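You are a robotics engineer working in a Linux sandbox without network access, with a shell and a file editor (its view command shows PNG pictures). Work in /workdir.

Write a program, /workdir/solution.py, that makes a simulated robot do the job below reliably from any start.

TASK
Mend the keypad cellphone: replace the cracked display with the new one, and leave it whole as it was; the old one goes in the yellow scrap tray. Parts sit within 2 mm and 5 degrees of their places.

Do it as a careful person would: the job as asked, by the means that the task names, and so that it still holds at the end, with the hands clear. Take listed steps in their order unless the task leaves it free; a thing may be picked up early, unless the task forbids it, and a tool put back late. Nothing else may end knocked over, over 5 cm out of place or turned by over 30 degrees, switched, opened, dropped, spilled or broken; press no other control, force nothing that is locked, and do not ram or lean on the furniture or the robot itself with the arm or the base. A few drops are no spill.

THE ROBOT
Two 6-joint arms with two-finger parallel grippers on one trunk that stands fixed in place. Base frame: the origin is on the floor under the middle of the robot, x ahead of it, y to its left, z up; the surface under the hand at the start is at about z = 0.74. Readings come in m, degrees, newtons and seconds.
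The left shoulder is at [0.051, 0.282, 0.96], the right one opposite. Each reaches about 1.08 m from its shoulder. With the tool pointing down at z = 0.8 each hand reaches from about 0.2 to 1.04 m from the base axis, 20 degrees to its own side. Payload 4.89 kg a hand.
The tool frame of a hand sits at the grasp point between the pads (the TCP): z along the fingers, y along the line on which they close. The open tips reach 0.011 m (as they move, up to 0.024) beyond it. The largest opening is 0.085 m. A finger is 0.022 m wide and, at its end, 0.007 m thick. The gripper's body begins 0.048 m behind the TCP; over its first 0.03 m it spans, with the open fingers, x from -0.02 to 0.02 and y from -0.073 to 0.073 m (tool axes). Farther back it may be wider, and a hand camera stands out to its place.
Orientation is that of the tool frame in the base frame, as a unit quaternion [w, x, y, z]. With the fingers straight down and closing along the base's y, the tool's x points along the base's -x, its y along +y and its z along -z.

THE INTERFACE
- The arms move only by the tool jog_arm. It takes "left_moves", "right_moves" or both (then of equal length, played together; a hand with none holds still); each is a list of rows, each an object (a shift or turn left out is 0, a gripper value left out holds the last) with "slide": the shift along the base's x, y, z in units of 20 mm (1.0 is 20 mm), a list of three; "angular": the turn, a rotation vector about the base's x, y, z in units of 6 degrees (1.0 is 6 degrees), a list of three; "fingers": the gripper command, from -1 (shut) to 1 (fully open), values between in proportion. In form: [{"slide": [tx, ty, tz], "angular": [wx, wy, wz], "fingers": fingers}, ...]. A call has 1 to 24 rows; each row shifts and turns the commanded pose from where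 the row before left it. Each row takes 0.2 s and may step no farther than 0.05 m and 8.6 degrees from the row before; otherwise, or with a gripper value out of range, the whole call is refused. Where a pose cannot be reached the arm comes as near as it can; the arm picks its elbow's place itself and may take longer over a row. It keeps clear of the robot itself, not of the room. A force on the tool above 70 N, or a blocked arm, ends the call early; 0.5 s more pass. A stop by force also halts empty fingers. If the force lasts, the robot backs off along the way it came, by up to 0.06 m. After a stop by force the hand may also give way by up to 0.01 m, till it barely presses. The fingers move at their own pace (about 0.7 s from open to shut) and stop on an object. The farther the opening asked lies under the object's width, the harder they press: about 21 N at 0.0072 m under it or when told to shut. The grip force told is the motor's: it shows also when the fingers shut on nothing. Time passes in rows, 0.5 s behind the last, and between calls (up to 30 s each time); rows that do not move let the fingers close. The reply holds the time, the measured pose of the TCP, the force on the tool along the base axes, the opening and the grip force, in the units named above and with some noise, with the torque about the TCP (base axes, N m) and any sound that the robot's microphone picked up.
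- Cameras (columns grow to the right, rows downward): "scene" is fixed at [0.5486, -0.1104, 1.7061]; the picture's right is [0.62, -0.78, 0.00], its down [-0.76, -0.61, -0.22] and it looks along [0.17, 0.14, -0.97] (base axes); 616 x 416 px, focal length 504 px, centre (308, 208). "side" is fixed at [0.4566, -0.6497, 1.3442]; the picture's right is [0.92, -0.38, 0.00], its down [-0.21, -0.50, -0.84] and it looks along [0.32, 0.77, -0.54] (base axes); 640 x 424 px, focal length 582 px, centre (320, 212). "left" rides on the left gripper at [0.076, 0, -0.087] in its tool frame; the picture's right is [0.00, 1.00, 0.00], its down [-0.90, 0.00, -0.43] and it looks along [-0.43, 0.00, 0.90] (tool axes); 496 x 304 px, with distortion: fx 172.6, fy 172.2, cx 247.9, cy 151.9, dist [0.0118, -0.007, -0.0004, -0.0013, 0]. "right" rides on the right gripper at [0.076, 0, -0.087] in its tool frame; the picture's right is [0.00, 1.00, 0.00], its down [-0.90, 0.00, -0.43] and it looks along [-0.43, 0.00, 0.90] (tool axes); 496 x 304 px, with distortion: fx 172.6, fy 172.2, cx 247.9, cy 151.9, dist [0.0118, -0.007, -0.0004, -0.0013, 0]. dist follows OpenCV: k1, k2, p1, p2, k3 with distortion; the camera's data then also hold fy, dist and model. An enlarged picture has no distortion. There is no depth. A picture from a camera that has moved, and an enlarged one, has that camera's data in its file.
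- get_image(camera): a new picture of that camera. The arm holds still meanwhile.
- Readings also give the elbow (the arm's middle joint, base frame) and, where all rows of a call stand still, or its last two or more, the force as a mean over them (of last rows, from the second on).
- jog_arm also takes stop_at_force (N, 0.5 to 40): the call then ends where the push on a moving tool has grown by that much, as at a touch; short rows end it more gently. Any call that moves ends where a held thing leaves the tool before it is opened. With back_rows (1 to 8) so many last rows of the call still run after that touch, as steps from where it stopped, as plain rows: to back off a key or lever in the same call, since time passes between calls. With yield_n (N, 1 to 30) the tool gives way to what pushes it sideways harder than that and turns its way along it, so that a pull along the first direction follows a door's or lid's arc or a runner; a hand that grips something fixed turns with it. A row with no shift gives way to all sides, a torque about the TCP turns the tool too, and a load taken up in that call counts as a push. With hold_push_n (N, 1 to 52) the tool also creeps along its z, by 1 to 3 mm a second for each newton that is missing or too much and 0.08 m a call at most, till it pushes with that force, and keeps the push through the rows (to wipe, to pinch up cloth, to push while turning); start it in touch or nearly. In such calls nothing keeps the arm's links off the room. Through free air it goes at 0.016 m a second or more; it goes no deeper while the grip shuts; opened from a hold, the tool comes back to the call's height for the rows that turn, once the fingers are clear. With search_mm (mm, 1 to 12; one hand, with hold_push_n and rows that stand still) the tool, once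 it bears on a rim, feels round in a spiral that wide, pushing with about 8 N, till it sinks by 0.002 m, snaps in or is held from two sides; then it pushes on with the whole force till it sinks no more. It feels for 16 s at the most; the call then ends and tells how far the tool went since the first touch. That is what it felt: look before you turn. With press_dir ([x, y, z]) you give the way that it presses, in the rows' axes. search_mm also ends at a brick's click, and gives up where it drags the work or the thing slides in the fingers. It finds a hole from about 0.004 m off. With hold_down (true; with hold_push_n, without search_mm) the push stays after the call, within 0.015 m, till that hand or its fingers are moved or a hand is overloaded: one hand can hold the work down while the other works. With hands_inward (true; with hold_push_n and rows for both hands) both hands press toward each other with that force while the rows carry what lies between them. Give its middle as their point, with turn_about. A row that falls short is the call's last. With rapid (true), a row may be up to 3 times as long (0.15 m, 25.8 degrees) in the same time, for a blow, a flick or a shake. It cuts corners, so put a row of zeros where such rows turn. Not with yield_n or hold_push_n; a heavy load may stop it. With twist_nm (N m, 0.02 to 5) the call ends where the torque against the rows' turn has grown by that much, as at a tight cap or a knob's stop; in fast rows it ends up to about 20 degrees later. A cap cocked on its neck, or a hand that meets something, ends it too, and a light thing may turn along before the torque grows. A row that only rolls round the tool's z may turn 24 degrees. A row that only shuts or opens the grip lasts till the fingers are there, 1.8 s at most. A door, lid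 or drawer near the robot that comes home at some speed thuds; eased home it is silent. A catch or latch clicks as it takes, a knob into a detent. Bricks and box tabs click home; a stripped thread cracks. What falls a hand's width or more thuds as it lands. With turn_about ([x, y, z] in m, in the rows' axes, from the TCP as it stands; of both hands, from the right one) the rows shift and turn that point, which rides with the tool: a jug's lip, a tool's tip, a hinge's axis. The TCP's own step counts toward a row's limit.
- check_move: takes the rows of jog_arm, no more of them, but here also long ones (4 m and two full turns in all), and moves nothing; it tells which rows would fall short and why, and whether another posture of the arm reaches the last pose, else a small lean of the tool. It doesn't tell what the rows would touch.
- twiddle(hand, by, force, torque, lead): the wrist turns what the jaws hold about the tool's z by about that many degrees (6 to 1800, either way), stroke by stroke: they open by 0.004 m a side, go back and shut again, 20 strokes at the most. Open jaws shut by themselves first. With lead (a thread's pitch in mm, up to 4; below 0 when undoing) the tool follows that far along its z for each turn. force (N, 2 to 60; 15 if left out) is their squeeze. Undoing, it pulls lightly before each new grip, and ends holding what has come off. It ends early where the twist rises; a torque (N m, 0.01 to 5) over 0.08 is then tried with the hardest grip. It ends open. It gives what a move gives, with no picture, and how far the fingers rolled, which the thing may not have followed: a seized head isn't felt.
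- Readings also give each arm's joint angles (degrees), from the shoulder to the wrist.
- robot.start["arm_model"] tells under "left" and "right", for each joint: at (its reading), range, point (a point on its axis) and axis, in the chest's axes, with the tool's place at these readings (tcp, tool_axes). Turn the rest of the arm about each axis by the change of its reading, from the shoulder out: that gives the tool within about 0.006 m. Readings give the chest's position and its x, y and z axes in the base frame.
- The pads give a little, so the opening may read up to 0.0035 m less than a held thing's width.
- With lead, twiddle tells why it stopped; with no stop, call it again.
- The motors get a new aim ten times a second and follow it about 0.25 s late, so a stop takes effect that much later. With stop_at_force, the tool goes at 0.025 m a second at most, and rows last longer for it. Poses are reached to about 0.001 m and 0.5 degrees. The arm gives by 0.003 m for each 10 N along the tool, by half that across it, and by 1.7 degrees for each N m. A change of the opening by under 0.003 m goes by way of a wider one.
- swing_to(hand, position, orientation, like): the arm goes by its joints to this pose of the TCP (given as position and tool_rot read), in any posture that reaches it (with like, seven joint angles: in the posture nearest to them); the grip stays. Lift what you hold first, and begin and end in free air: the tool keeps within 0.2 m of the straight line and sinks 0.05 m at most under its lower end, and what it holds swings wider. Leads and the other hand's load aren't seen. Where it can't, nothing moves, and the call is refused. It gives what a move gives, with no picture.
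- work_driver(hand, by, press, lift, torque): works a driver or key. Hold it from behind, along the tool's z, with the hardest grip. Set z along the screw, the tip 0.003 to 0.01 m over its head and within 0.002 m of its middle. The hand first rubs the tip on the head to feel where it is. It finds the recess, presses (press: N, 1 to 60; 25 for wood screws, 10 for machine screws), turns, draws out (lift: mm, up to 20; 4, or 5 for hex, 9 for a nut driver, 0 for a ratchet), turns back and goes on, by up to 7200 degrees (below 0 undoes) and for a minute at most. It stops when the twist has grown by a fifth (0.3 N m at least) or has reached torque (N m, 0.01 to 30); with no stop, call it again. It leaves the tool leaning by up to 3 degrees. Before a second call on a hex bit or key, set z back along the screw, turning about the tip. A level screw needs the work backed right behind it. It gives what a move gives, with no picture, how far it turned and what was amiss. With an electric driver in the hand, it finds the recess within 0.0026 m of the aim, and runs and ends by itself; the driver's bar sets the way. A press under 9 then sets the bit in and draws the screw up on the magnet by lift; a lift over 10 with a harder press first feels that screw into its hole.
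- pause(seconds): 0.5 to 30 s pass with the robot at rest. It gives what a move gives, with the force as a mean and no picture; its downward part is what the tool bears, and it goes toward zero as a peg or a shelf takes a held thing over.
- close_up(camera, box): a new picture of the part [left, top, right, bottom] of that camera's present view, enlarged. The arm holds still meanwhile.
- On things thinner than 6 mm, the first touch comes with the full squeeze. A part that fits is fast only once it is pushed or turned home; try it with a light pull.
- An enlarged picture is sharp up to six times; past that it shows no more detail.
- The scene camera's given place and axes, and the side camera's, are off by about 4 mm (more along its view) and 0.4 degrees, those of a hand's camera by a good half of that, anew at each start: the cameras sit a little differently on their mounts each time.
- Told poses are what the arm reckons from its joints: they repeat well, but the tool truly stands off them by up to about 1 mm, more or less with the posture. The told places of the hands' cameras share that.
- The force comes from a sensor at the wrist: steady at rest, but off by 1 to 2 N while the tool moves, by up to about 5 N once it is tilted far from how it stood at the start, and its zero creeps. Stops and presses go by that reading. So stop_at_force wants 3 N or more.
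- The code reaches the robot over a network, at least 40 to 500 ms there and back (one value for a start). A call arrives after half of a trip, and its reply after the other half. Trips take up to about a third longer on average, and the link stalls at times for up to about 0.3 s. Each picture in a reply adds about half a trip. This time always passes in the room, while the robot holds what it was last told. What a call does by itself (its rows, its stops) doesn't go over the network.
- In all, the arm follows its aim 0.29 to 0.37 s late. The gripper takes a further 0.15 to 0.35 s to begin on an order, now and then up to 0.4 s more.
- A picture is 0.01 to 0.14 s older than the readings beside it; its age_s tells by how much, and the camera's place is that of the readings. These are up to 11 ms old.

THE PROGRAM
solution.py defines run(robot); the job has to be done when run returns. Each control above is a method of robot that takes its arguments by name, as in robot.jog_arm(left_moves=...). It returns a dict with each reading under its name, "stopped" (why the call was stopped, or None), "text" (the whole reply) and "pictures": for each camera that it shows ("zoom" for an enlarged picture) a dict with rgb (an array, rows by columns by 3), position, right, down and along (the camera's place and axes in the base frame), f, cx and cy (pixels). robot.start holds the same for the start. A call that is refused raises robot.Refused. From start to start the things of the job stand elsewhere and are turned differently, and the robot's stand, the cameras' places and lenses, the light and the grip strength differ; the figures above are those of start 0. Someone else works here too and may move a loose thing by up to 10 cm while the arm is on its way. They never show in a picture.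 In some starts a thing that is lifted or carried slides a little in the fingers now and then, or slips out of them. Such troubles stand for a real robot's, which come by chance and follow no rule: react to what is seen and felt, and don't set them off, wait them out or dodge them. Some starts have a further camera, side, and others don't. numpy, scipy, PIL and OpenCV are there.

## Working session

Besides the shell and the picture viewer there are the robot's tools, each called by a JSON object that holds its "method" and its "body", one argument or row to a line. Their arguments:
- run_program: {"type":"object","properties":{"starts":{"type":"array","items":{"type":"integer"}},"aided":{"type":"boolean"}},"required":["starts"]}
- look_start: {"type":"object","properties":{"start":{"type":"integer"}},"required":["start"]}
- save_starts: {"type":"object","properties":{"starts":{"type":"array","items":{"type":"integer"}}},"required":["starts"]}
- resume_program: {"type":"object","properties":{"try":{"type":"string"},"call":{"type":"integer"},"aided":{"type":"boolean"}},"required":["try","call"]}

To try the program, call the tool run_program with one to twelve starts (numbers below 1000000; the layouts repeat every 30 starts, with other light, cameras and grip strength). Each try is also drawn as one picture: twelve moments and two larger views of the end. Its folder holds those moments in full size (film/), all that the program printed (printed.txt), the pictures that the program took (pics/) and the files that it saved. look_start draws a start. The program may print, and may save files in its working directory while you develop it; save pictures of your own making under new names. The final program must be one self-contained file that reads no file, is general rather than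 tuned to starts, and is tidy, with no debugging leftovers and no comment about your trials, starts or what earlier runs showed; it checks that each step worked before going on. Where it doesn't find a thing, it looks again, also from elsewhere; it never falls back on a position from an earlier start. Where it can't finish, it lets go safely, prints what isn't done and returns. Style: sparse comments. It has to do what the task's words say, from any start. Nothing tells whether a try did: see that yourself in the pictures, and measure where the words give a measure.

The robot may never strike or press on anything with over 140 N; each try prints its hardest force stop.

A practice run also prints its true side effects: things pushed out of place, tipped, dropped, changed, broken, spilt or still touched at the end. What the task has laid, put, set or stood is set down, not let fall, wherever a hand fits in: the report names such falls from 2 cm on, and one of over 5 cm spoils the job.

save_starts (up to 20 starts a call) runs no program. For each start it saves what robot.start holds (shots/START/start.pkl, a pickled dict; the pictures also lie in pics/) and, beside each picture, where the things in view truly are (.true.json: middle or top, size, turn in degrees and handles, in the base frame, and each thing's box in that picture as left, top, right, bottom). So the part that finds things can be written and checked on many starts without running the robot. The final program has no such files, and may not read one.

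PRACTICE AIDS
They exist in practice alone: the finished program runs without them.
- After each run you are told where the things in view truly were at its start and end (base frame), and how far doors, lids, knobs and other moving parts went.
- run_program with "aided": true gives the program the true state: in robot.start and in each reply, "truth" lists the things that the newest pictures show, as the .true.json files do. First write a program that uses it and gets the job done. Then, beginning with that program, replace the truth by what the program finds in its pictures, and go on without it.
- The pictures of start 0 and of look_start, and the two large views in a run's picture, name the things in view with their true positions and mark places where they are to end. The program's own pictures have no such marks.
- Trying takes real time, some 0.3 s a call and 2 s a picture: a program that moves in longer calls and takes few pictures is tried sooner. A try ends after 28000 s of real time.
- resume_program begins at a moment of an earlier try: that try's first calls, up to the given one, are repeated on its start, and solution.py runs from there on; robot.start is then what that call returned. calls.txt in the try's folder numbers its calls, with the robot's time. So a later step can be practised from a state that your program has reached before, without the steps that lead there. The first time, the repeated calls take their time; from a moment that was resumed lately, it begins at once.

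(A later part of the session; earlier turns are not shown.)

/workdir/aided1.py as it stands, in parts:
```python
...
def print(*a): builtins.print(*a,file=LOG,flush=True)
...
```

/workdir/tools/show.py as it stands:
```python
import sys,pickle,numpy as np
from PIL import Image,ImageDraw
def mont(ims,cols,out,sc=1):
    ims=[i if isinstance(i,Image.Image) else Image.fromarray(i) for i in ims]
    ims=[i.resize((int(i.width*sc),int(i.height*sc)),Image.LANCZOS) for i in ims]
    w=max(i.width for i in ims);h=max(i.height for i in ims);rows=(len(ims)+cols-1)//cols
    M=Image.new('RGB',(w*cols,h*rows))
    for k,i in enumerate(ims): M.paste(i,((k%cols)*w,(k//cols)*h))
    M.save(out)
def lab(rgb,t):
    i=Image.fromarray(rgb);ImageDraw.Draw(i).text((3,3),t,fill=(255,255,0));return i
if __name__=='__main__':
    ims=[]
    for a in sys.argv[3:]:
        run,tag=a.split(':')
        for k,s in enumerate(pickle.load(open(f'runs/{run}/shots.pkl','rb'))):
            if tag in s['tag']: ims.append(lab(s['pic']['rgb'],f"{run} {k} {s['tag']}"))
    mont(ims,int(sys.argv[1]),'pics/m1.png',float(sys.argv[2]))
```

View /workdir/start0/pics/000_scene.png

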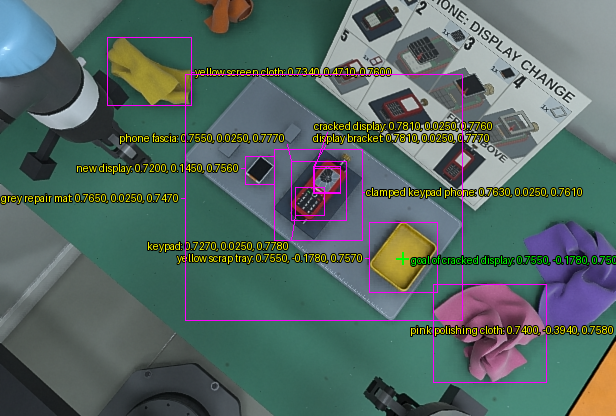

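View /workdir/pics/m1.png

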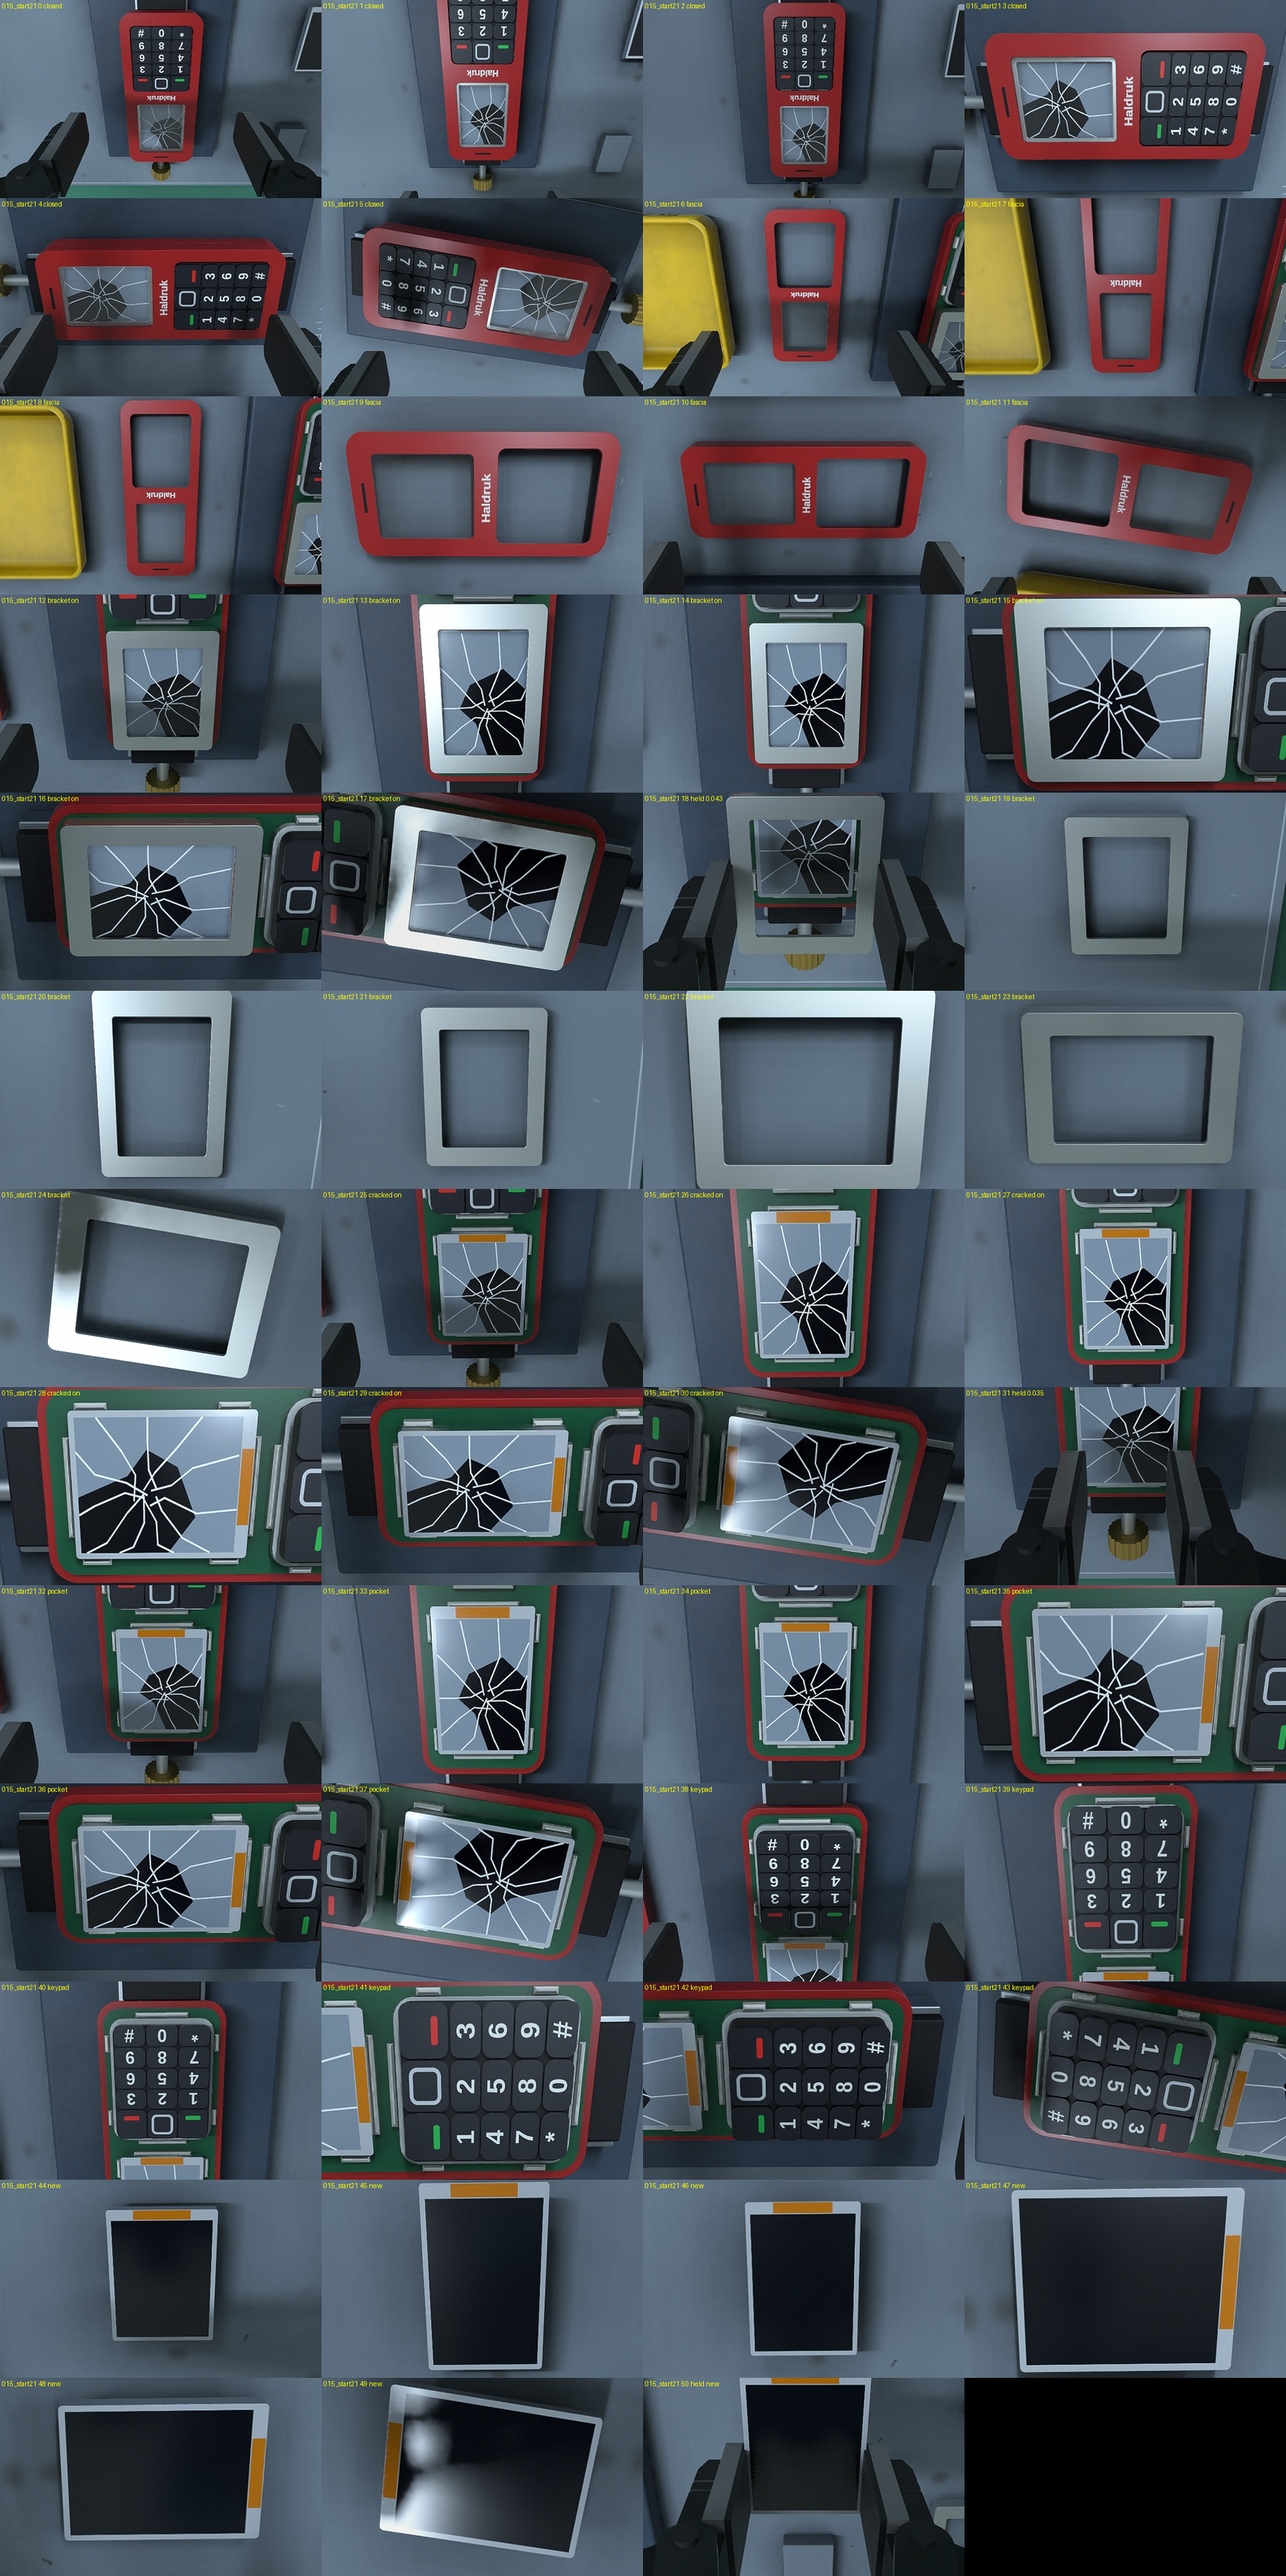

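```bash
cd /workdir && for s in 21 26; do echo == $s; grep -n -B3 -A4 "w 0.0[0-4]" runs/015_start$s/log.txt | cut -c1-210 | sed -n 1,90p; done
```

```text
== 21
33- t 74.7 p [0.6834 0.0242 0.8193] e [ 2.4 -0.8 -0.7] r [ 0.    0.   -0.16] f [-0.2  0.3 -0.4] tq [-0.04, -0.01, 0.01] w 0.0853 0.0  []
34- t 80.2 p [0.6883 0.0046 0.8194] e [ 3.8 -0.7 -0.6] r [ 0.06  0.25 -0.18] f [ 0.   0.  -0.2] tq [0.0, 0.0, 0.01] w 0.0853 0.2  []
35- t 83.0 p [0.6857 0.0248 0.8192] e [ 4.7 -0.2 -0.8] r [ 0.11 -0.11 -0.11] f [-0.2 -0.5  0.1] tq [0.07, -0.02, 0.01] w 0.0853 0.1  []
36: t 84.4 p [0.6857 0.0248 0.8192] e [ 4.7 -0.2 -0.8] r [ 0.11 -0.11 -0.11] f [ 0.1 -0.4  0.5] tq [0.05, 0.0, 0.02] w 0.0481 0.2  []
37: t 85.9 p [0.6853 0.0246 0.8018] e [ 4.3 -0.4 -1.1] r [ 0.11 -0.11 -0.11] f [ 0.  -0.1  0.5] tq [0.01, 0.01, 0.02] w 0.0481 0.0  []
38: t 88.6 p [0.6856 0.0249 0.7937] e [ 4.6 -0.1  0. ] r [ 0.11 -0.11 -0.11] f [0.3 0.  0.5] tq [0.07, 0.02, 0.02] w 0.0483 1.4 stopped in row 11 (left hand): the force on the tool changed []
39: t 90.3 p [0.6857 0.025  0.7961] e [4.7 0.  2.4] r [-0.11 -0.11  0.  ] f [-0.6  1.8  5.4] tq [-0.14, 0.07, 0.01] w 0.0429 38.3  []
40: t 92.1 p [0.6854 0.0251 0.8202] e [4.4 0.1 0.2] r [ 0.23 -0.11  0.  ] f [ 0.2 -0.7 -0.3] tq [0.1, 0.03, 0.0] w 0.0429 38.2  []
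41-   TRUE {'name': 'new display', 'centre': [0.62, 0.145, 0.756], 'size': [0.035, 0.047, 0.004], 'yaw': -90.0, 'tilt': 0, 'foot_top_z': [0.754, 0.758]}
42-   TRUE {'name': 'display bracket', 'centre': [0.681, 0.025, 0.801], 'size': [0.043, 0.055, 0.005], 'yaw': -90.0, 'tilt': 0, 'foot_top_z': [0.798, 0.804]}
43-   TRUE {'name': 'phone fascia', 'centre': [0.655, -0.08, 0.75], 'size': [0.05, 0.116, 0.009], 'yaw': -90.0, 'tilt': 0, 'foot_top_z': [0.746, 0.755]}
44-   TRUE {'name': 'cracked display', 'centre': [0.681, 0.025, 0.776], 'size': [0.035, 0.047, 0.004], 'yaw': -90.0, 'tilt': 0, 'foot_top_z': [0.774, 0.778]}
45-   TRUE {'name': 'display change leaflet', 'centre': [0.942, -0.025, 0.873], 'size': [0.42, 0.193, 0.265], 'yaw': -94.0, 'tilt': 0, 'foot_top_z': [0.74, 1.005]}
46: t 94.3 p [0.7143 0.2249 0.82  ] e [ 4.3 -0.1  0. ] r [ 0.23 -0.11  0.  ] f [ 0.2 -0.6 -0.6] tq [0.08, 0.03, 0.0] w 0.0429 37.8  []
47: t 96.3 p [0.7142 0.2247 0.7762] e [ 4.2 -0.3  0.3] r [ 0.23 -0.11  0.  ] f [-0.1  0.1  0.2] tq [-0.03, -0.01, 0.01] w 0.0429 38.0  []
48: t 99.1 p [0.7141 0.2249 0.7683] e [ 4.1 -0.1  0. ] r [ 0.23 -0.11  0.  ] f [ 0.4 -0.3  0.6] tq [0.05, 0.03, 0.01] w 0.0429 38.2 stopped in row 11 (left hand): the force on the tool changed []
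49- t 100.5 p [0.7141 0.2249 0.7683] e [ 4.1 -0.1  0. ] r [ 0.23 -0.11  0.  ] f [0.4 0.  0.3] tq [-0.01, 0.08, 0.0] w 0.0508 0.0  []
50- t 102.3 p [0.7142 0.2247 0.8194] e [ 4.2 -0.3 -0.6] r [ 0.23 -0.11  0.  ] f [ 0.7 -0.2 -0.1] tq [0.01, 0.1, 0.0] w 0.0508 0.0  []
51- t 103.2 p [0.7141 0.2247 0.8197] e [ 4.1 -0.3 -0.3] r [ 0.23 -0.11  0.  ] f [ 0.1 -0.4 -0.7] tq [0.04, 0.02, 0.0] w 0.0508 0.2  []
52- t 105.0 p [0.7141 0.2247 0.8197] e [ 4.1 -0.3 -0.3] r [ 0.23 -0.11  0.  ] f [ 0.2 -0.3 -0.4] tq [0.03, 0.03, 0.0] w 0.0848 0.0  []
--
64- t 134.6 p [0.6866 0.024  0.819 ] e [ 5.6 -1.  -1. ] r [-0.16 -0.16 -0.4 ] f [-0.1  0.  -0.5] tq [-0.03, -0.01, 0.0] w 0.0848 0.1  []
65- t 140.1 p [0.6916 0.0044 0.819 ] e [ 7.1 -0.9 -1. ] r [-0.16 -0.01 -0.34] f [ 0.3 -0.6 -0.5] tq [0.06, 0.06, 0.0] w 0.0848 0.1  []
66- t 142.9 p [0.6885 0.0242 0.8191] e [ 7.5 -0.8 -0.9] r [-0.11 -0.23 -0.23] f [ 0.2 -0.4  0.1] tq [0.08, 0.03, 0.03] w 0.0848 0.0  []
67: t 144.3 p [0.6885 0.0241 0.8192] e [ 7.5 -0.9 -0.8] r [-0.11 -0.23 -0.34] f [-0.2 -0.6 -0.4] tq [0.09, -0.03, 0.01] w 0.04 0.0  []
68: t 145.8 p [0.6882 0.0245 0.8027] e [ 7.2 -0.5 -1.1] r [-0.11 -0.23 -0.34] f [ 0.6 -0.5  0.2] tq [0.06, 0.07, 0.03] w 0.04 0.1  []
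69: t 148.2 p [0.6881 0.0245 0.7965] e [ 7.1 -0.5  0. ] r [ 0.   -0.23 -0.34] f [-0.1  0.2  0.4] tq [0.0, -0.03, 0.01] w 0.04 0.1 stopped in row 9 (left hand): the force on the tool changed  []
70: t 149.9 p [0.6885 0.024  0.8016] e [ 7.5 -1.   5.1] r [-0.11 -0.34 -0.23] f [-1.6  0.4 10.1] tq [0.13, 0.03, 0.02] w 0.0251 0.4  []
71: t 151.5 p [0.6877 0.0246 0.8198] e [ 6.7 -0.4 -0.2] r [-0.11 -0.23 -0.34] f [-0.4 -0.1  0. ] tq [0.01, -0.05, 0.01] w 0.0251 0.0  []
72-   TRUE {'name': 'new display', 'centre': [0.62, 0.145, 0.756], 'size': [0.035, 0.047, 0.004], 'yaw': -90.0, 'tilt': 0, 'foot_top_z': [0.754, 0.758]}
73-   TRUE {'name': 'display bracket', 'centre': [0.709, 0.225, 0.749], 'size': [0.043, 0.055, 0.005], 'yaw': -90.0, 'tilt': 0, 'foot_top_z': [0.746, 0.751]}
74-   TRUE {'name': 'phone fascia', 'centre': [0.655, -0.08, 0.75], 'size': [0.05, 0.116, 0.009], 'yaw': -90.0, 'tilt': 0, 'foot_top_z': [0.746, 0.755]}
75-   TRUE {'name': 'cracked display', 'centre': [0.681, 0.025, 0.776], 'size': [0.035, 0.047, 0.004], 'yaw': -90.0, 'tilt': 0, 'foot_top_z': [0.774, 0.778]}
76-   TRUE {'name': 'display change leaflet', 'centre': [0.942, -0.025, 0.873], 'size': [0.42, 0.193, 0.265], 'yaw': -94.0, 'tilt': 0, 'foot_top_z': [0.74, 1.005]}
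77: t 153.7 p [ 0.6616 -0.1787  0.82  ] e [ 6.6 -0.7  0. ] r [ 0.11 -0.23 -0.34] f [-0.1  0.1 -0.2] tq [-0.02, 0.01, 0.0] w 0.0251 0.0  []
78: t 155.5 p [ 0.6619 -0.1786  0.7806] e [ 6.9 -0.6 -0.2] r [-0.11 -0.23 -0.34] f [-0.2 -0.2  0.4] tq [0.03, -0.02, 0.03] w 0.0251 0.0  []
79: t 158.2 p [ 0.662  -0.1787  0.774 ] e [ 7.  -0.7  0. ] r [ 0.   -0.23 -0.34] f [0.3 0.  0.9] tq [-0.01, 0.05, 0.01] w 0.0251 0.0 stopped in row 10 (left hand): the force on the tool changed []
80: t 159.6 p [ 0.6619 -0.1787  0.774 ] e [ 6.9 -0.7  0. ] r [ 0.   -0.23 -0.34] f [-0.1 -0.1  0.3] tq [0.0, -0.01, 0.02] w 0.0432 0.1  []
81: t 161.2 p [ 0.6621 -0.1785  0.8196] e [ 7.1 -0.5 -0.4] r [ 0.   -0.23 -0.34] f [-0.3 -0.4 -0.4] tq [0.06, -0.04, -0.01] w 0.0432 0.1  []
82: t 162.1 p [ 0.6619 -0.1788  0.82  ] e [ 6.9 -0.8  0. ] r [ 0.   -0.23 -0.34] f [-0.2 -0.6 -0.3] tq [0.09, -0.02, 0.01] w 0.0432 0.0  []
83- t 164.5 p [0.6875 0.0245 0.8199] e [ 6.5 -0.5 -0.1] r [-0.11  0.23 -0.34] f [-0.5 -0.2 -0.2] tq [0.02, -0.07, 0.0] w 0.0853 0.0  []
84- t 166.3 p [0.7636 0.0249 0.8198] e [ 6.6 -0.1 -0.2] r [ 0.   -0.11 -0.23] f [ 0.1 -0.6 -0.4] tq [0.06, 0.03, 0.0] w 0.0853 0.1  []
85- t 168.2 p [0.7181 0.0246 0.9002] e [ 7.1 -0.4  0.2] r [ 0.   -0.11 -0.23] f [-1.  -0.5 -0.3] tq [0.05, -0.14, 0.01] w 0.0853 0.0  []
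86- t 171.8 p [0.688  0.1001 0.8193] e [ 7.  -0.9 -0.7] r [-0.16  0.   -0.49] f [ 0.1 -0.1 -0.1] tq [0.0, 0.03, 0.01] w 0.0853 0.0  []
--
103- t 213.3 p [0.6296 0.1435 0.8186] e [ 9.6 -1.5 -1.4] r [-0.08  0.24 -0.65] f [-0.3 -0.3  0. ] tq [0.05, -0.03, 0.0] w 0.0853 0.1  []
104- t 218.9 p [0.6339 0.1241 0.8189] e [10.4 -1.2 -1.1] r [ 0.16  0.01 -0.59] f [-0.5 -0.3  0.5] tq [0.04, -0.07, 0.01] w 0.0853 0.0  []
105- t 221.6 p [0.6311 0.1442 0.8187] e [11.1 -0.8 -1.3] r [-0.    0.11 -0.34] f [-0.1 -0.7 -0.2] tq [0.11, -0.04, 0.01] w 0.0853 0.1  []
106: t 223.1 p [0.6307 0.1439 0.8189] e [10.7 -1.1 -1.1] r [ 0.    0.11 -0.34] f [-0.3 -0.6 -0.4] tq [0.09, -0.05, 0.01] w 0.04 0.1  []
107: t 225.9 p [0.6309 0.1438 0.7749] e [10.9 -1.2 -1.4] r [ 0.    0.11 -0.34] f [0.  0.  0.3] tq [-0.01, 0.0, 0.0] w 0.04 0.1  []
108: t 227.4 p [0.6309 0.1438 0.775 ] e [10.9 -1.2 -1.3] r [ 0.    0.11 -0.34] f [0.1 0.2 0.5] tq [-0.02, 0.0, 0.0] w 0.0348 37.1  []
109: t 229.8 p [0.6309 0.1438 0.8185] e [10.9 -1.2 -1.5] r [ 0.    0.11 -0.34] f [-0.4 -0.1 -0.4] tq [0.02, -0.06, -0.02] w 0.0348 36.5  []
110-   TRUE {'name': 'new display', 'centre': [0.62, 0.144, 0.801], 'size': [0.035, 0.047, 0.004], 'yaw': -90.0, 'tilt': 0, 'foot_top_z': [0.799, 0.803]}
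== 26
33- t 94.0 p [0.6832 0.0741 0.8194] e [ 2.2 -0.9 -0.6] r [-0.08  0.08 -0.16] f [ 0.  -0.4 -0.5] tq [0.07, 0.01, 0.0] w 0.0851 0.0  []
34- t 100.3 p [0.6879 0.0546 0.8195] e [ 3.4 -0.7 -0.5] r [ 0.16  0.01 -0.02] f [-0.7 -0.7  0.6] tq [0.11, -0.09, 0.02] w 0.0851 0.1  []
35- t 103.9 p [0.6852 0.0749 0.8193] e [ 4.2 -0.1 -0.7] r [ 0.    0.   -0.23] f [-0.3 -0.3  0. ] tq [0.06, -0.04, -0.01] w 0.0851 0.0  []
36: t 105.7 p [0.6852 0.0748 0.8192] e [ 4.2 -0.2 -0.8] r [ 0.    0.   -0.34] f [-0.2 -0.6  0.3] tq [0.08, -0.03, 0.0] w 0.0481 0.1  []
37: t 107.5 p [0.6846 0.0748 0.8017] e [ 3.6 -0.2 -1.2] r [ 0.    0.   -0.34] f [ 0.1 -0.4  0.7] tq [0.06, 0.03, 0.0] w 0.0481 0.0  []
38: t 110.7 p [0.6852 0.0747 0.7938] e [ 4.2 -0.3  0. ] r [ 0.    0.   -0.23] f [-0.3 -0.2  0.5] tq [0.03, -0.06, 0.04] w 0.0485 0.7 stopped in row 11 (left hand): the force on the tool changed []
39: t 112.5 p [0.6855 0.075  0.7961] e [4.5 0.  2.3] r [-0.11 -0.11 -0.11] f [-0.4  0.9  4.3] tq [-0.02, 0.02, 0.03] w 0.0429 35.5  []
40: t 114.7 p [0.6849 0.0751 0.8207] e [3.9 0.1 0.7] r [ 0.    0.   -0.23] f [-0.6 -0.1 -0.2] tq [0.02, -0.08, 0.0] w 0.0429 35.4  []
41-   TRUE {'name': 'new display', 'centre': [0.62, 0.195, 0.756], 'size': [0.035, 0.047, 0.004], 'yaw': -90.0, 'tilt': 0, 'foot_top_z': [0.754, 0.758]}
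42-   TRUE {'name': 'display bracket', 'centre': [0.681, 0.075, 0.801], 'size': [0.043, 0.055, 0.005], 'yaw': -90.0, 'tilt': 0, 'foot_top_z': [0.798, 0.804]}
43-   TRUE {'name': 'phone fascia', 'centre': [0.655, -0.029, 0.75], 'size': [0.05, 0.116, 0.009], 'yaw': -90.0, 'tilt': 0, 'foot_top_z': [0.746, 0.755]}
44-   TRUE {'name': 'cracked display', 'centre': [0.681, 0.075, 0.776], 'size': [0.035, 0.047, 0.004], 'yaw': -90.0, 'tilt': 0, 'foot_top_z': [0.774, 0.778]}
45-   TRUE {'name': 'display change leaflet', 'centre': [0.931, 0.121, 0.873], 'size': [0.42, 0.193, 0.265], 'yaw': -95.0, 'tilt': 0, 'foot_top_z': [0.74, 1.005]}
46: t 117.6 p [0.7134 0.2751 0.8201] e [3.4 0.1 0.1] r [-0.11  0.   -0.23] f [-0.6 -0.7 -0.1] tq [0.13, -0.08, 0.0] w 0.0429 35.1  []
47: t 120.1 p [0.7136 0.275  0.7759] e [3.6 0.  0. ] r [ 0.    0.   -0.23] f [-0.4 -0.4  0.3] tq [0.06, -0.05, 0.02] w 0.0429 35.1  []
48: t 123.2 p [0.7144 0.2753 0.7682] e [4.4 0.3 0. ] r [ 0.    0.   -0.23] f [ 0.  -0.4  0.8] tq [0.08, -0.02, 0.01] w 0.0429 35.6 stopped in row 11 (left hand): the force on the tool changed []
49- t 125.1 p [0.7144 0.2753 0.7683] e [4.4 0.3 0.1] r [ 0.    0.   -0.23] f [ 0.1 -0.5  0.2] tq [0.07, 0.01, 0.01] w 0.0507 0.0  []
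50- t 127.3 p [0.713 0.275 0.82 ] e [3. 0. 0.] r [ 0.   -0.11 -0.23] f [-0.3 -0.4 -0.2] tq [0.07, -0.04, 0.0] w 0.0507 0.0  []
51- t 128.5 p [0.713  0.275  0.8198] e [ 3.   0.  -0.2] r [ 0.    0.   -0.23] f [-0.2 -0.5 -0.3] tq [0.06, -0.04, 0.0] w 0.0507 0.0  []
52- t 130.7 p [0.7131 0.275  0.8198] e [ 3.1  0.  -0.2] r [ 0.    0.   -0.23] f [-0.3 -0.3 -0.1] tq [0.05, -0.05, 0.0] w 0.0847 0.1  []
--
64- t 169.2 p [0.6859 0.0743 0.8188] e [ 4.9 -0.7 -1.2] r [-0.08  0.08 -0.08] f [-0.4 -0.2 -0.4] tq [0.03, -0.04, 0.0] w 0.0847 0.0  []
65- t 175.6 p [0.6905 0.0545 0.819 ] e [ 6.  -0.8 -1. ] r [ 0.16  0.01 -0.02] f [-0.5 -0.8 -0.1] tq [0.13, -0.06, 0.0] w 0.0847 0.2  []
66- t 179.1 p [0.6878 0.0747 0.8189] e [ 6.8 -0.3 -1.1] r [ 0.    0.   -0.11] f [-1.1 -0.6 -0.4] tq [0.09, -0.13, 0.0] w 0.0847 0.1  []
67: t 181.1 p [0.6878 0.0746 0.8188] e [ 6.8 -0.4 -1.2] r [ 0.    0.   -0.23] f [-0.9 -0.4  0. ] tq [0.06, -0.11, 0.01] w 0.04 0.0  []
68: t 182.9 p [0.6877 0.0745 0.8031] e [ 6.7 -0.5 -0.7] r [ 0.    0.   -0.23] f [-1.  -0.6 -0.2] tq [0.09, -0.14, 0.0] w 0.04 0.0  []
69: t 185.8 p [0.6879 0.0744 0.7968] e [ 6.9 -0.6  0. ] r [ 0.    0.   -0.23] f [-0.5 -0.7  0.6] tq [0.1, -0.1, 0.0] w 0.04 0.4 stopped in row 10 (left hand): the force on the tool changed []
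70: t 187.8 p [0.6887 0.0746 0.8017] e [ 7.7 -0.4  4.9] r [-0.11  0.   -0.11] f [-0.5  0.2 10.1] tq [0.04, -0.09, -0.01] w 0.0237 2.1  []
71: t 189.4 p [0.6876 0.0747 0.8048] e [ 6.6 -0.3  0. ] r [-0.11  0.11 -0.11] f [-0.7 -0.5 -0.5] tq [0.08, -0.08, 0.0] w 0.0285 0.2 stopped in row 4 (left hand): the held thing left the tool;  []
72-   TRUE {'name': 'new display', 'centre': [0.62, 0.195, 0.756], 'size': [0.035, 0.047, 0.004], 'yaw': -90.0, 'tilt': 0, 'foot_top_z': [0.754, 0.758]}
73-   TRUE {'name': 'display bracket', 'centre': [0.71, 0.275, 0.749], 'size': [0.043, 0.055, 0.005], 'yaw': -90.0, 'tilt': 0, 'foot_top_z': [0.746, 0.751]}
74-   TRUE {'name': 'phone fascia', 'centre': [0.655, -0.029, 0.75], 'size': [0.05, 0.116, 0.009], 'yaw': -90.0, 'tilt': 0, 'foot_top_z': [0.746, 0.755]}
75-   TRUE {'name': 'cracked display', 'centre': [0.681, 0.075, 0.776], 'size': [0.035, 0.047, 0.004], 'yaw': -90.0, 'tilt': 0, 'foot_top_z': [0.774, 0.778]}
76-   TRUE {'name': 'display change leaflet', 'centre': [0.931, 0.121, 0.873], 'size': [0.42, 0.193, 0.265], 'yaw': -95.0, 'tilt': 0, 'foot_top_z': [0.74, 1.005]}
77: t 192.3 p [ 0.6611 -0.1288  0.82  ] e [ 6.1 -0.8  0. ] r [ 0.    0.23 -0.11] f [-0.1 -0.4 -0.4] tq [0.06, 0.0, 0.0] w 0.0252 0.0  []
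78: t 194.5 p [ 0.6614 -0.1286  0.7806] e [ 6.4 -0.6 -0.2] r [-0.11  0.11 -0.11] f [-1.1 -0.5 -0.2] tq [0.09, -0.14, 0.01] w 0.0252 0.1  []
79: t 197.4 p [ 0.6614 -0.1289  0.774 ] e [ 6.4 -0.9  0. ] r [-0.11  0.11 -0.11] f [-0.3 -0.5  0.3] tq [0.09, -0.07, 0.01] w 0.0252 0.5 stopped in row 10 (left hand): the force on the tool changed []
80: t 199.2 p [ 0.6614 -0.1289  0.774 ] e [ 6.4 -0.9  0. ] r [-0.11  0.11 -0.11] f [-0.2 -0.6  0. ] tq [0.08, -0.03, 0.01] w 0.0433 0.2  []
81: t 201.2 p [ 0.6616 -0.1282  0.8201] e [ 6.6 -0.2  0.1] r [-0.11  0.11 -0.11] f [-0.3 -1.1  0. ] tq [0.16, -0.05, -0.01] w 0.0433 0.1  []
82: t 202.5 p [ 0.6616 -0.1282  0.8199] e [ 6.6 -0.2 -0.1] r [-0.11  0.11 -0.11] f [-0.3 -0.7 -0.1] tq [0.1, -0.04, -0.02] w 0.0433 0.1  []
83- t 205.3 p [0.6875 0.075  0.8201] e [6.5 0.  0.1] r [ 0.    0.11 -0.11] f [-0.5 -0.5 -0.3] tq [0.08, -0.07, 0.01] w 0.0851 0.0  []
84- t 207.9 p [0.7634 0.0747 0.8197] e [ 6.4 -0.3 -0.3] r [ 0.    0.11 -0.11] f [-0.2 -0.6  0.2] tq [0.07, -0.03, 0.0] w 0.0851 0.1  []
85- t 210.7 p [0.7177 0.0746 0.9001] e [ 6.7 -0.4  0.1] r [ 0.    0.11 -0.11] f [-0.2  0.  -0.8] tq [-0.01, -0.01, 0.0] w 0.0851 0.0  []
86- t 215.1 p [0.6882 0.1501 0.8196] e [ 7.2 -0.9 -0.4] r [-0.32  0.   -0.32] f [-0.4 -0.5  0.2] tq [0.08, -0.07, 0.0] w 0.0851 0.0  []
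--
103- t 268.5 p [0.6293 0.194  0.8187] e [ 9.3 -1.  -1.3] r [-0.32  0.   -0.16] f [-0.7 -0.5  0.4] tq [0.08, -0.09, 0.0] w 0.0851 0.0  []
104- t 274.8 p [0.6331 0.174  0.8185] e [ 9.6 -1.3 -1.5] r [ 0.4   0.12 -0.34] f [-0.5 -0.5  0.4] tq [0.07, -0.06, 0.0] w 0.0851 0.0  []
105- t 278.4 p [0.6309 0.1945 0.8189] e [10.9 -0.5 -1.1] r [-0.23  0.23 -0.23] f [-0.3 -1.3  0. ] tq [0.2, -0.04, -0.01] w 0.0851 0.1  []
106: t 280.2 p [0.6309 0.1945 0.8188] e [10.9 -0.5 -1.2] r [-0.23  0.23 -0.34] f [-0.5 -0.8  0.2] tq [0.12, -0.08, 0.0] w 0.04 0.1  []
107: t 283.4 p [0.6308 0.1945 0.7746] e [10.8 -0.5 -1.7] r [-0.23  0.23 -0.34] f [-0.9 -1.1  0.2] tq [0.16, -0.13, 0.02] w 0.04 0.0  []
108: t 285.2 p [0.6308 0.1945 0.7748] e [10.8 -0.5 -1.5] r [-0.11  0.23 -0.34] f [-1.1 -0.9  0.5] tq [0.13, -0.16, 0.01] w 0.0352 35.4  []
109: t 288.1 p [0.6306 0.1945 0.819 ] e [10.6 -0.5 -1. ] r [-0.23  0.23 -0.34] f [-1.  -0.7 -0.4] tq [0.11, -0.14, 0.0] w 0.0352 35.7  []
110-   TRUE {'name': 'new display', 'centre': [0.62, 0.195, 0.801], 'size': [0.035, 0.047, 0.004], 'yaw': -91.0, 'tilt': 2, 'foot_top_z': [0.798, 0.803]}
```

```bash
cd /workdir && python3 tools/show.py 4 0.8 "009_start4:" 
```

```text
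(no output)
```

View /workdir/pics/m1.png

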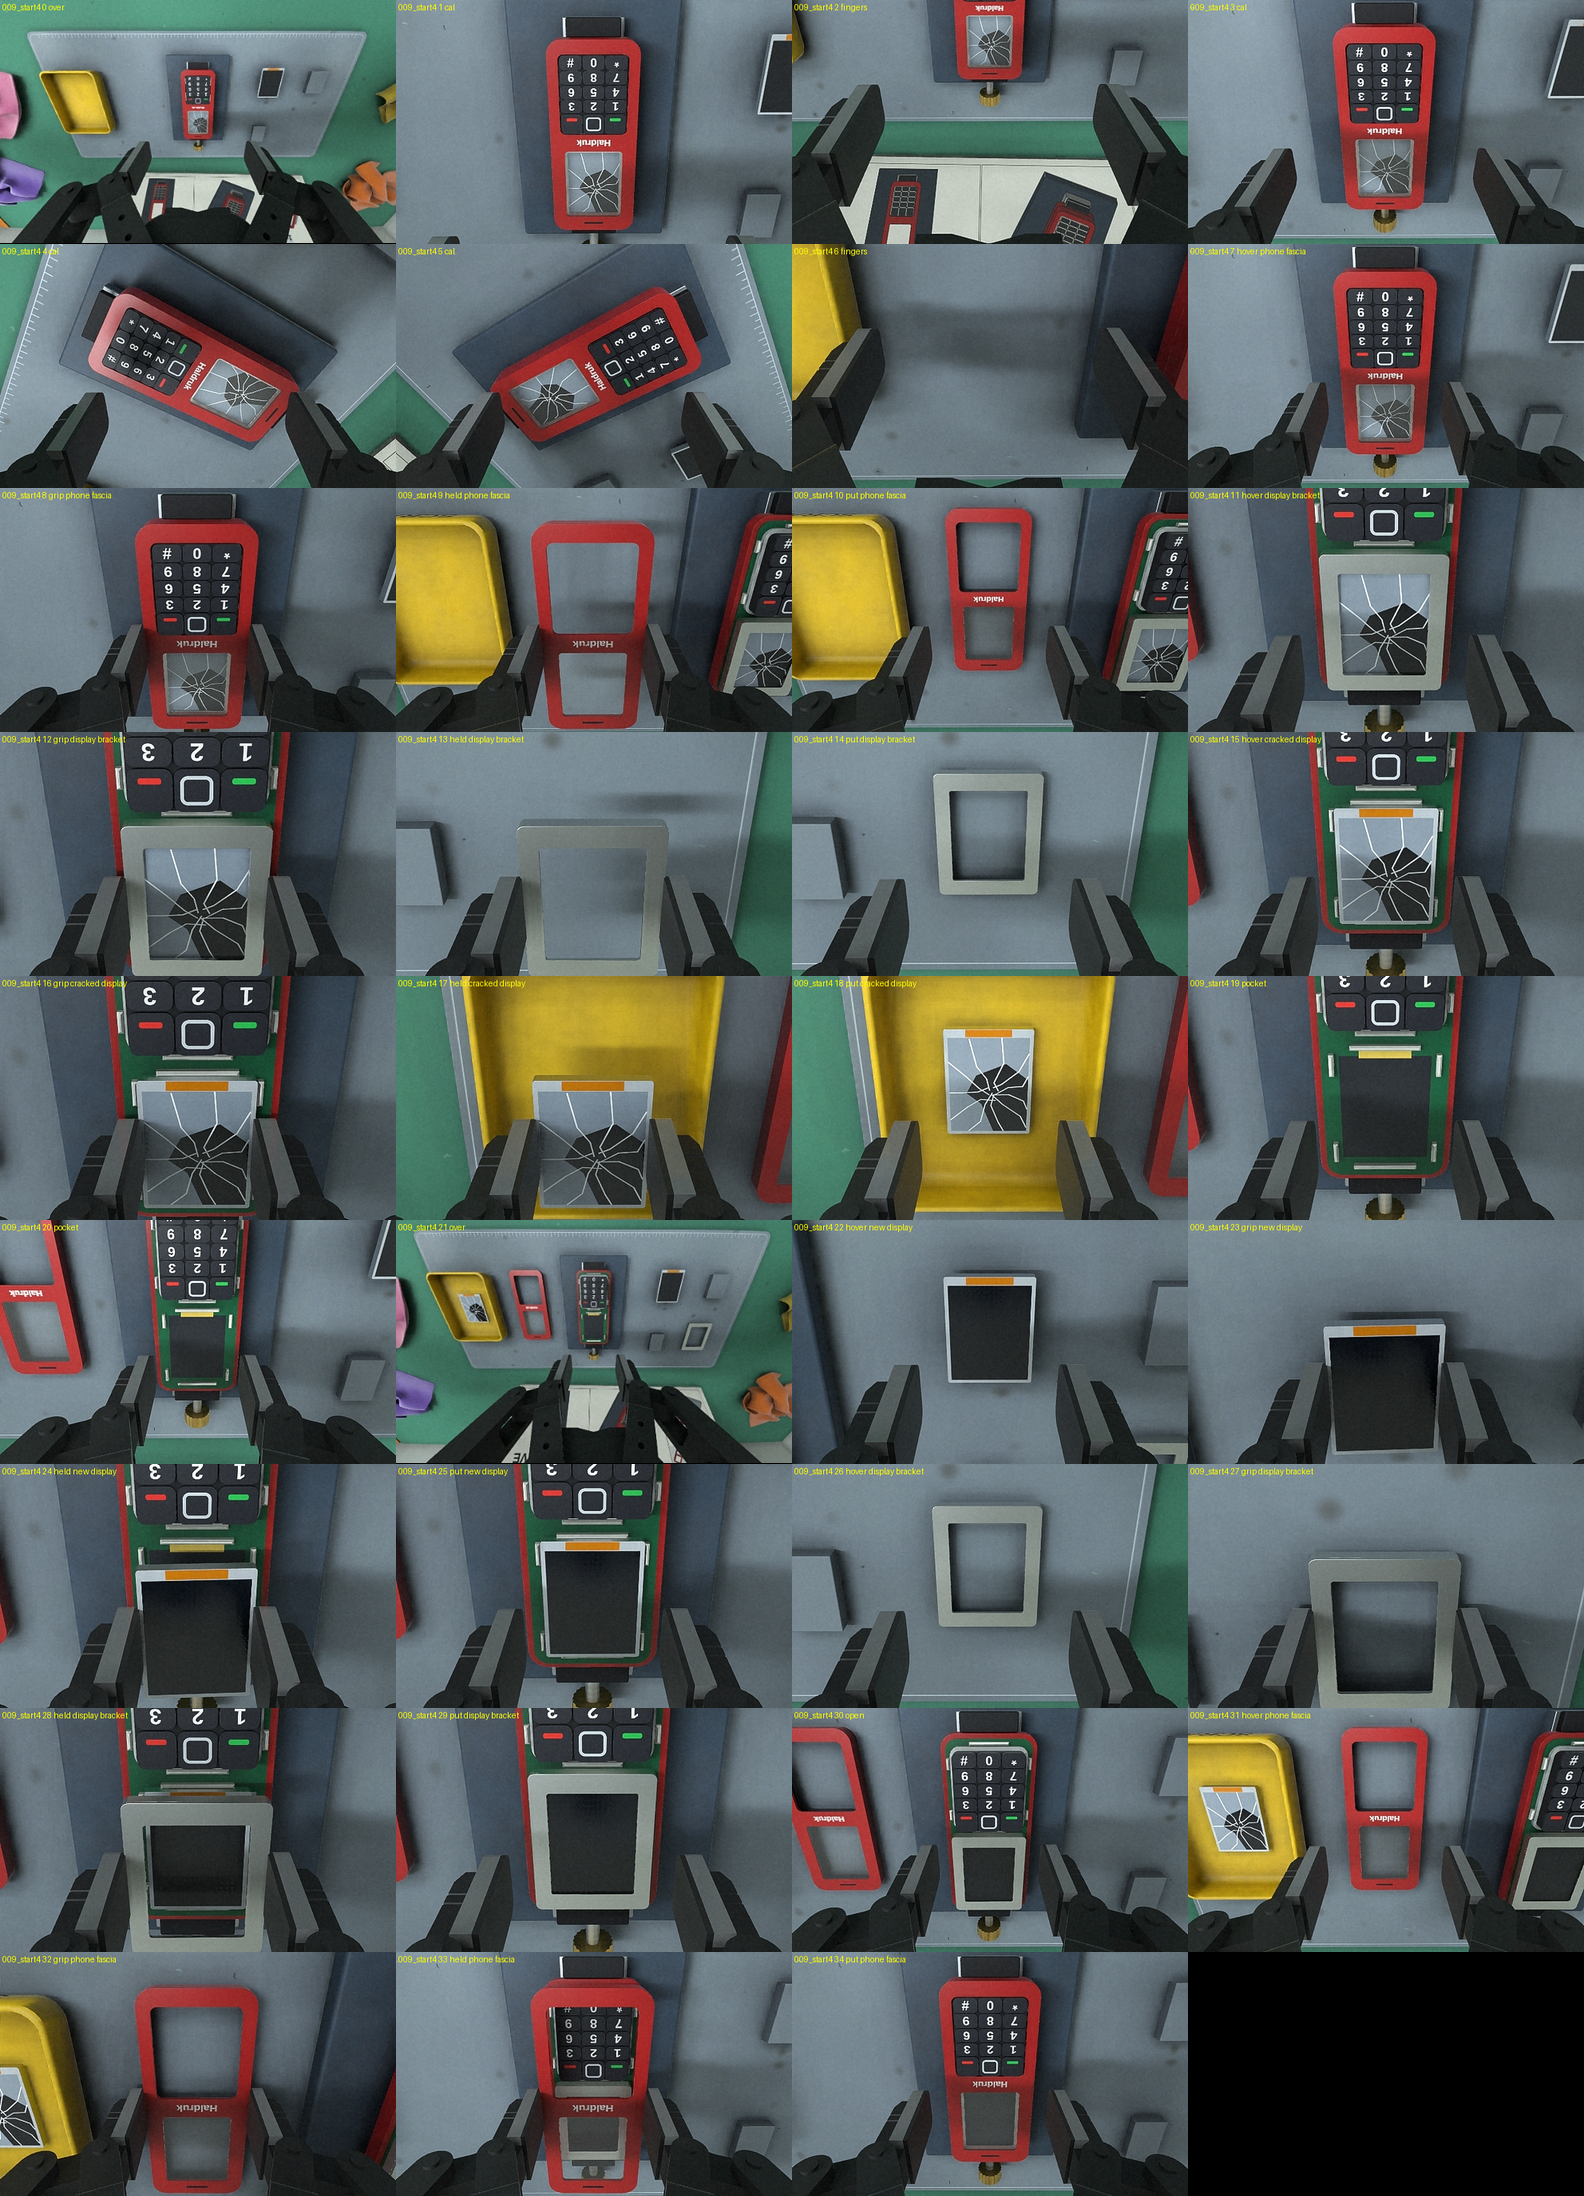

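```bash
cd /workdir && cat > tools/crop.py <<'E'
import sys,pickle,numpy as np,cv2
sys.path.insert(0,'tools')
from show import *
S=pickle.load(open('runs/015_start21/shots.pkl','rb'))
S4=pickle.load(open('runs/009_start4/shots.pkl','rb'))
ims=[S[29]['pic']['rgb'],S[42]['pic']['rgb'],S[16]['pic']['rgb'],S4[19]['pic']['rgb']]
mont(ims,2,'pics/m1.png',1.9)
E
python3 tools/crop.py; python3 - <<'E'
import pickle,numpy as np
np.set_printoptions(linewidth=200,precision=1,suppress=True)
for r in (1,4,6,13,22):
    S=pickle.load(open(f'/workdir/runs/009_start{r}/shots.pkl','rb'))
    p=S[10]['pic'];im=p['rgb'].astype(float)
    row=im[100:102].mean(0)
    k=np.argmax((row[150:,0]-row[150:,1]>50)&(row[150:,1]<80))+150
    print(r,S[10]['tag'],p['f'],p['cx'],p['cy'],S[0]['pic']['f'],S[0]['pic']['cx'],S[0]['pic']['cy'],(S[3]['R'].T@(S[3]['pic']['position']-S[3]['p'])*1000), 'noise',np.diff(im[20:60,320:360],axis=1).std((0,1))/1.414)
    print(row[k-6:k+7].T)
E
```

```text
1 put phone fascia 330.7 246.9 137.9 172.6 247.9 151.9 [ 75.7  -0.7 -86.6] noise [1.2 1.2 1.2]
[[ 96.   95.5  93.   92.5 103.5 125.5 148.  164.  172.5 175.  177.5 180.  179.5]
 [108.5 106.  103.5 100.  100.   91.   70.5  55.   53.5  53.   53.5  55.   54. ]
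 [118.  116.5 113.5 110.  109.5  98.   75.   57.5  54.5  54.   55.   55.5  55.5]]
4 put phone fascia 330.7 246.9 137.9 172.6 247.9 151.9 [ 75.7   1.1 -86.5] noise [2.6 2.7 2.7]
[[ 94.   90.   88.5  92.  108.5 130.5 150.  168.5 173.5 169.5 176.  180.5 181.5]
 [104.5 103.  100.5 101.5 102.5  88.   64.   53.5  53.5  48.   52.5  55.5  56. ]
 [112.  110.  109.  107.5 109.5  91.5  64.5  53.   54.   46.5  50.5  54.5  54.5]]
6 put phone fascia 330.7 246.9 137.9 172.6 247.9 151.9 [ 76.3  -1.2 -86.5] noise [1.8 1.8 1.8]
[[117.  116.  118.5 129.  159.  183.5 200.  211.5 211.5 214.  215.  211.5 212.5]
 [130.5 133.  131.5 128.5 124.   95.   71.5  66.   65.   66.5  66.   63.5  63. ]
 [148.  148.5 148.  146.5 138.  105.   75.5  72.5  69.5  70.   70.5  69.   69. ]]
13 put phone fascia 330.7 246.9 137.9 172.6 247.9 151.9 [ 74.6   0.3 -86.6] noise [1. 1. 1.]
[[ 71.   69.5  68.   67.5  73.   90.  110.5 127.  136.5 141.  142.  141.5 141.5]
 [ 81.   80.   77.5  75.   73.5  69.5  59.5  47.5  42.   41.   42.   40.   38.5]
 [ 90.5  88.   86.5  84.5  82.   78.5  67.   51.5  43.5  42.   43.   42.5  42. ]]
22 put phone fascia 330.7 246.9 137.9 172.6 247.9 151.9 [ 75.5  -1.3 -86.7] noise [1.7 1.7 1.7]
[[ 76.5  75.   78.5  81.   85.   98.5 118.  133.  140.5 145.  147.  150.  144.5]
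 [ 85.   82.5  86.   88.   84.   75.5  61.   45.   38.5  40.5  42.   44.5  39. ]
 [ 94.   91.   95.   97.5  93.   83.5  64.   46.5  41.5  42.5  44.   46.   41. ]]
```

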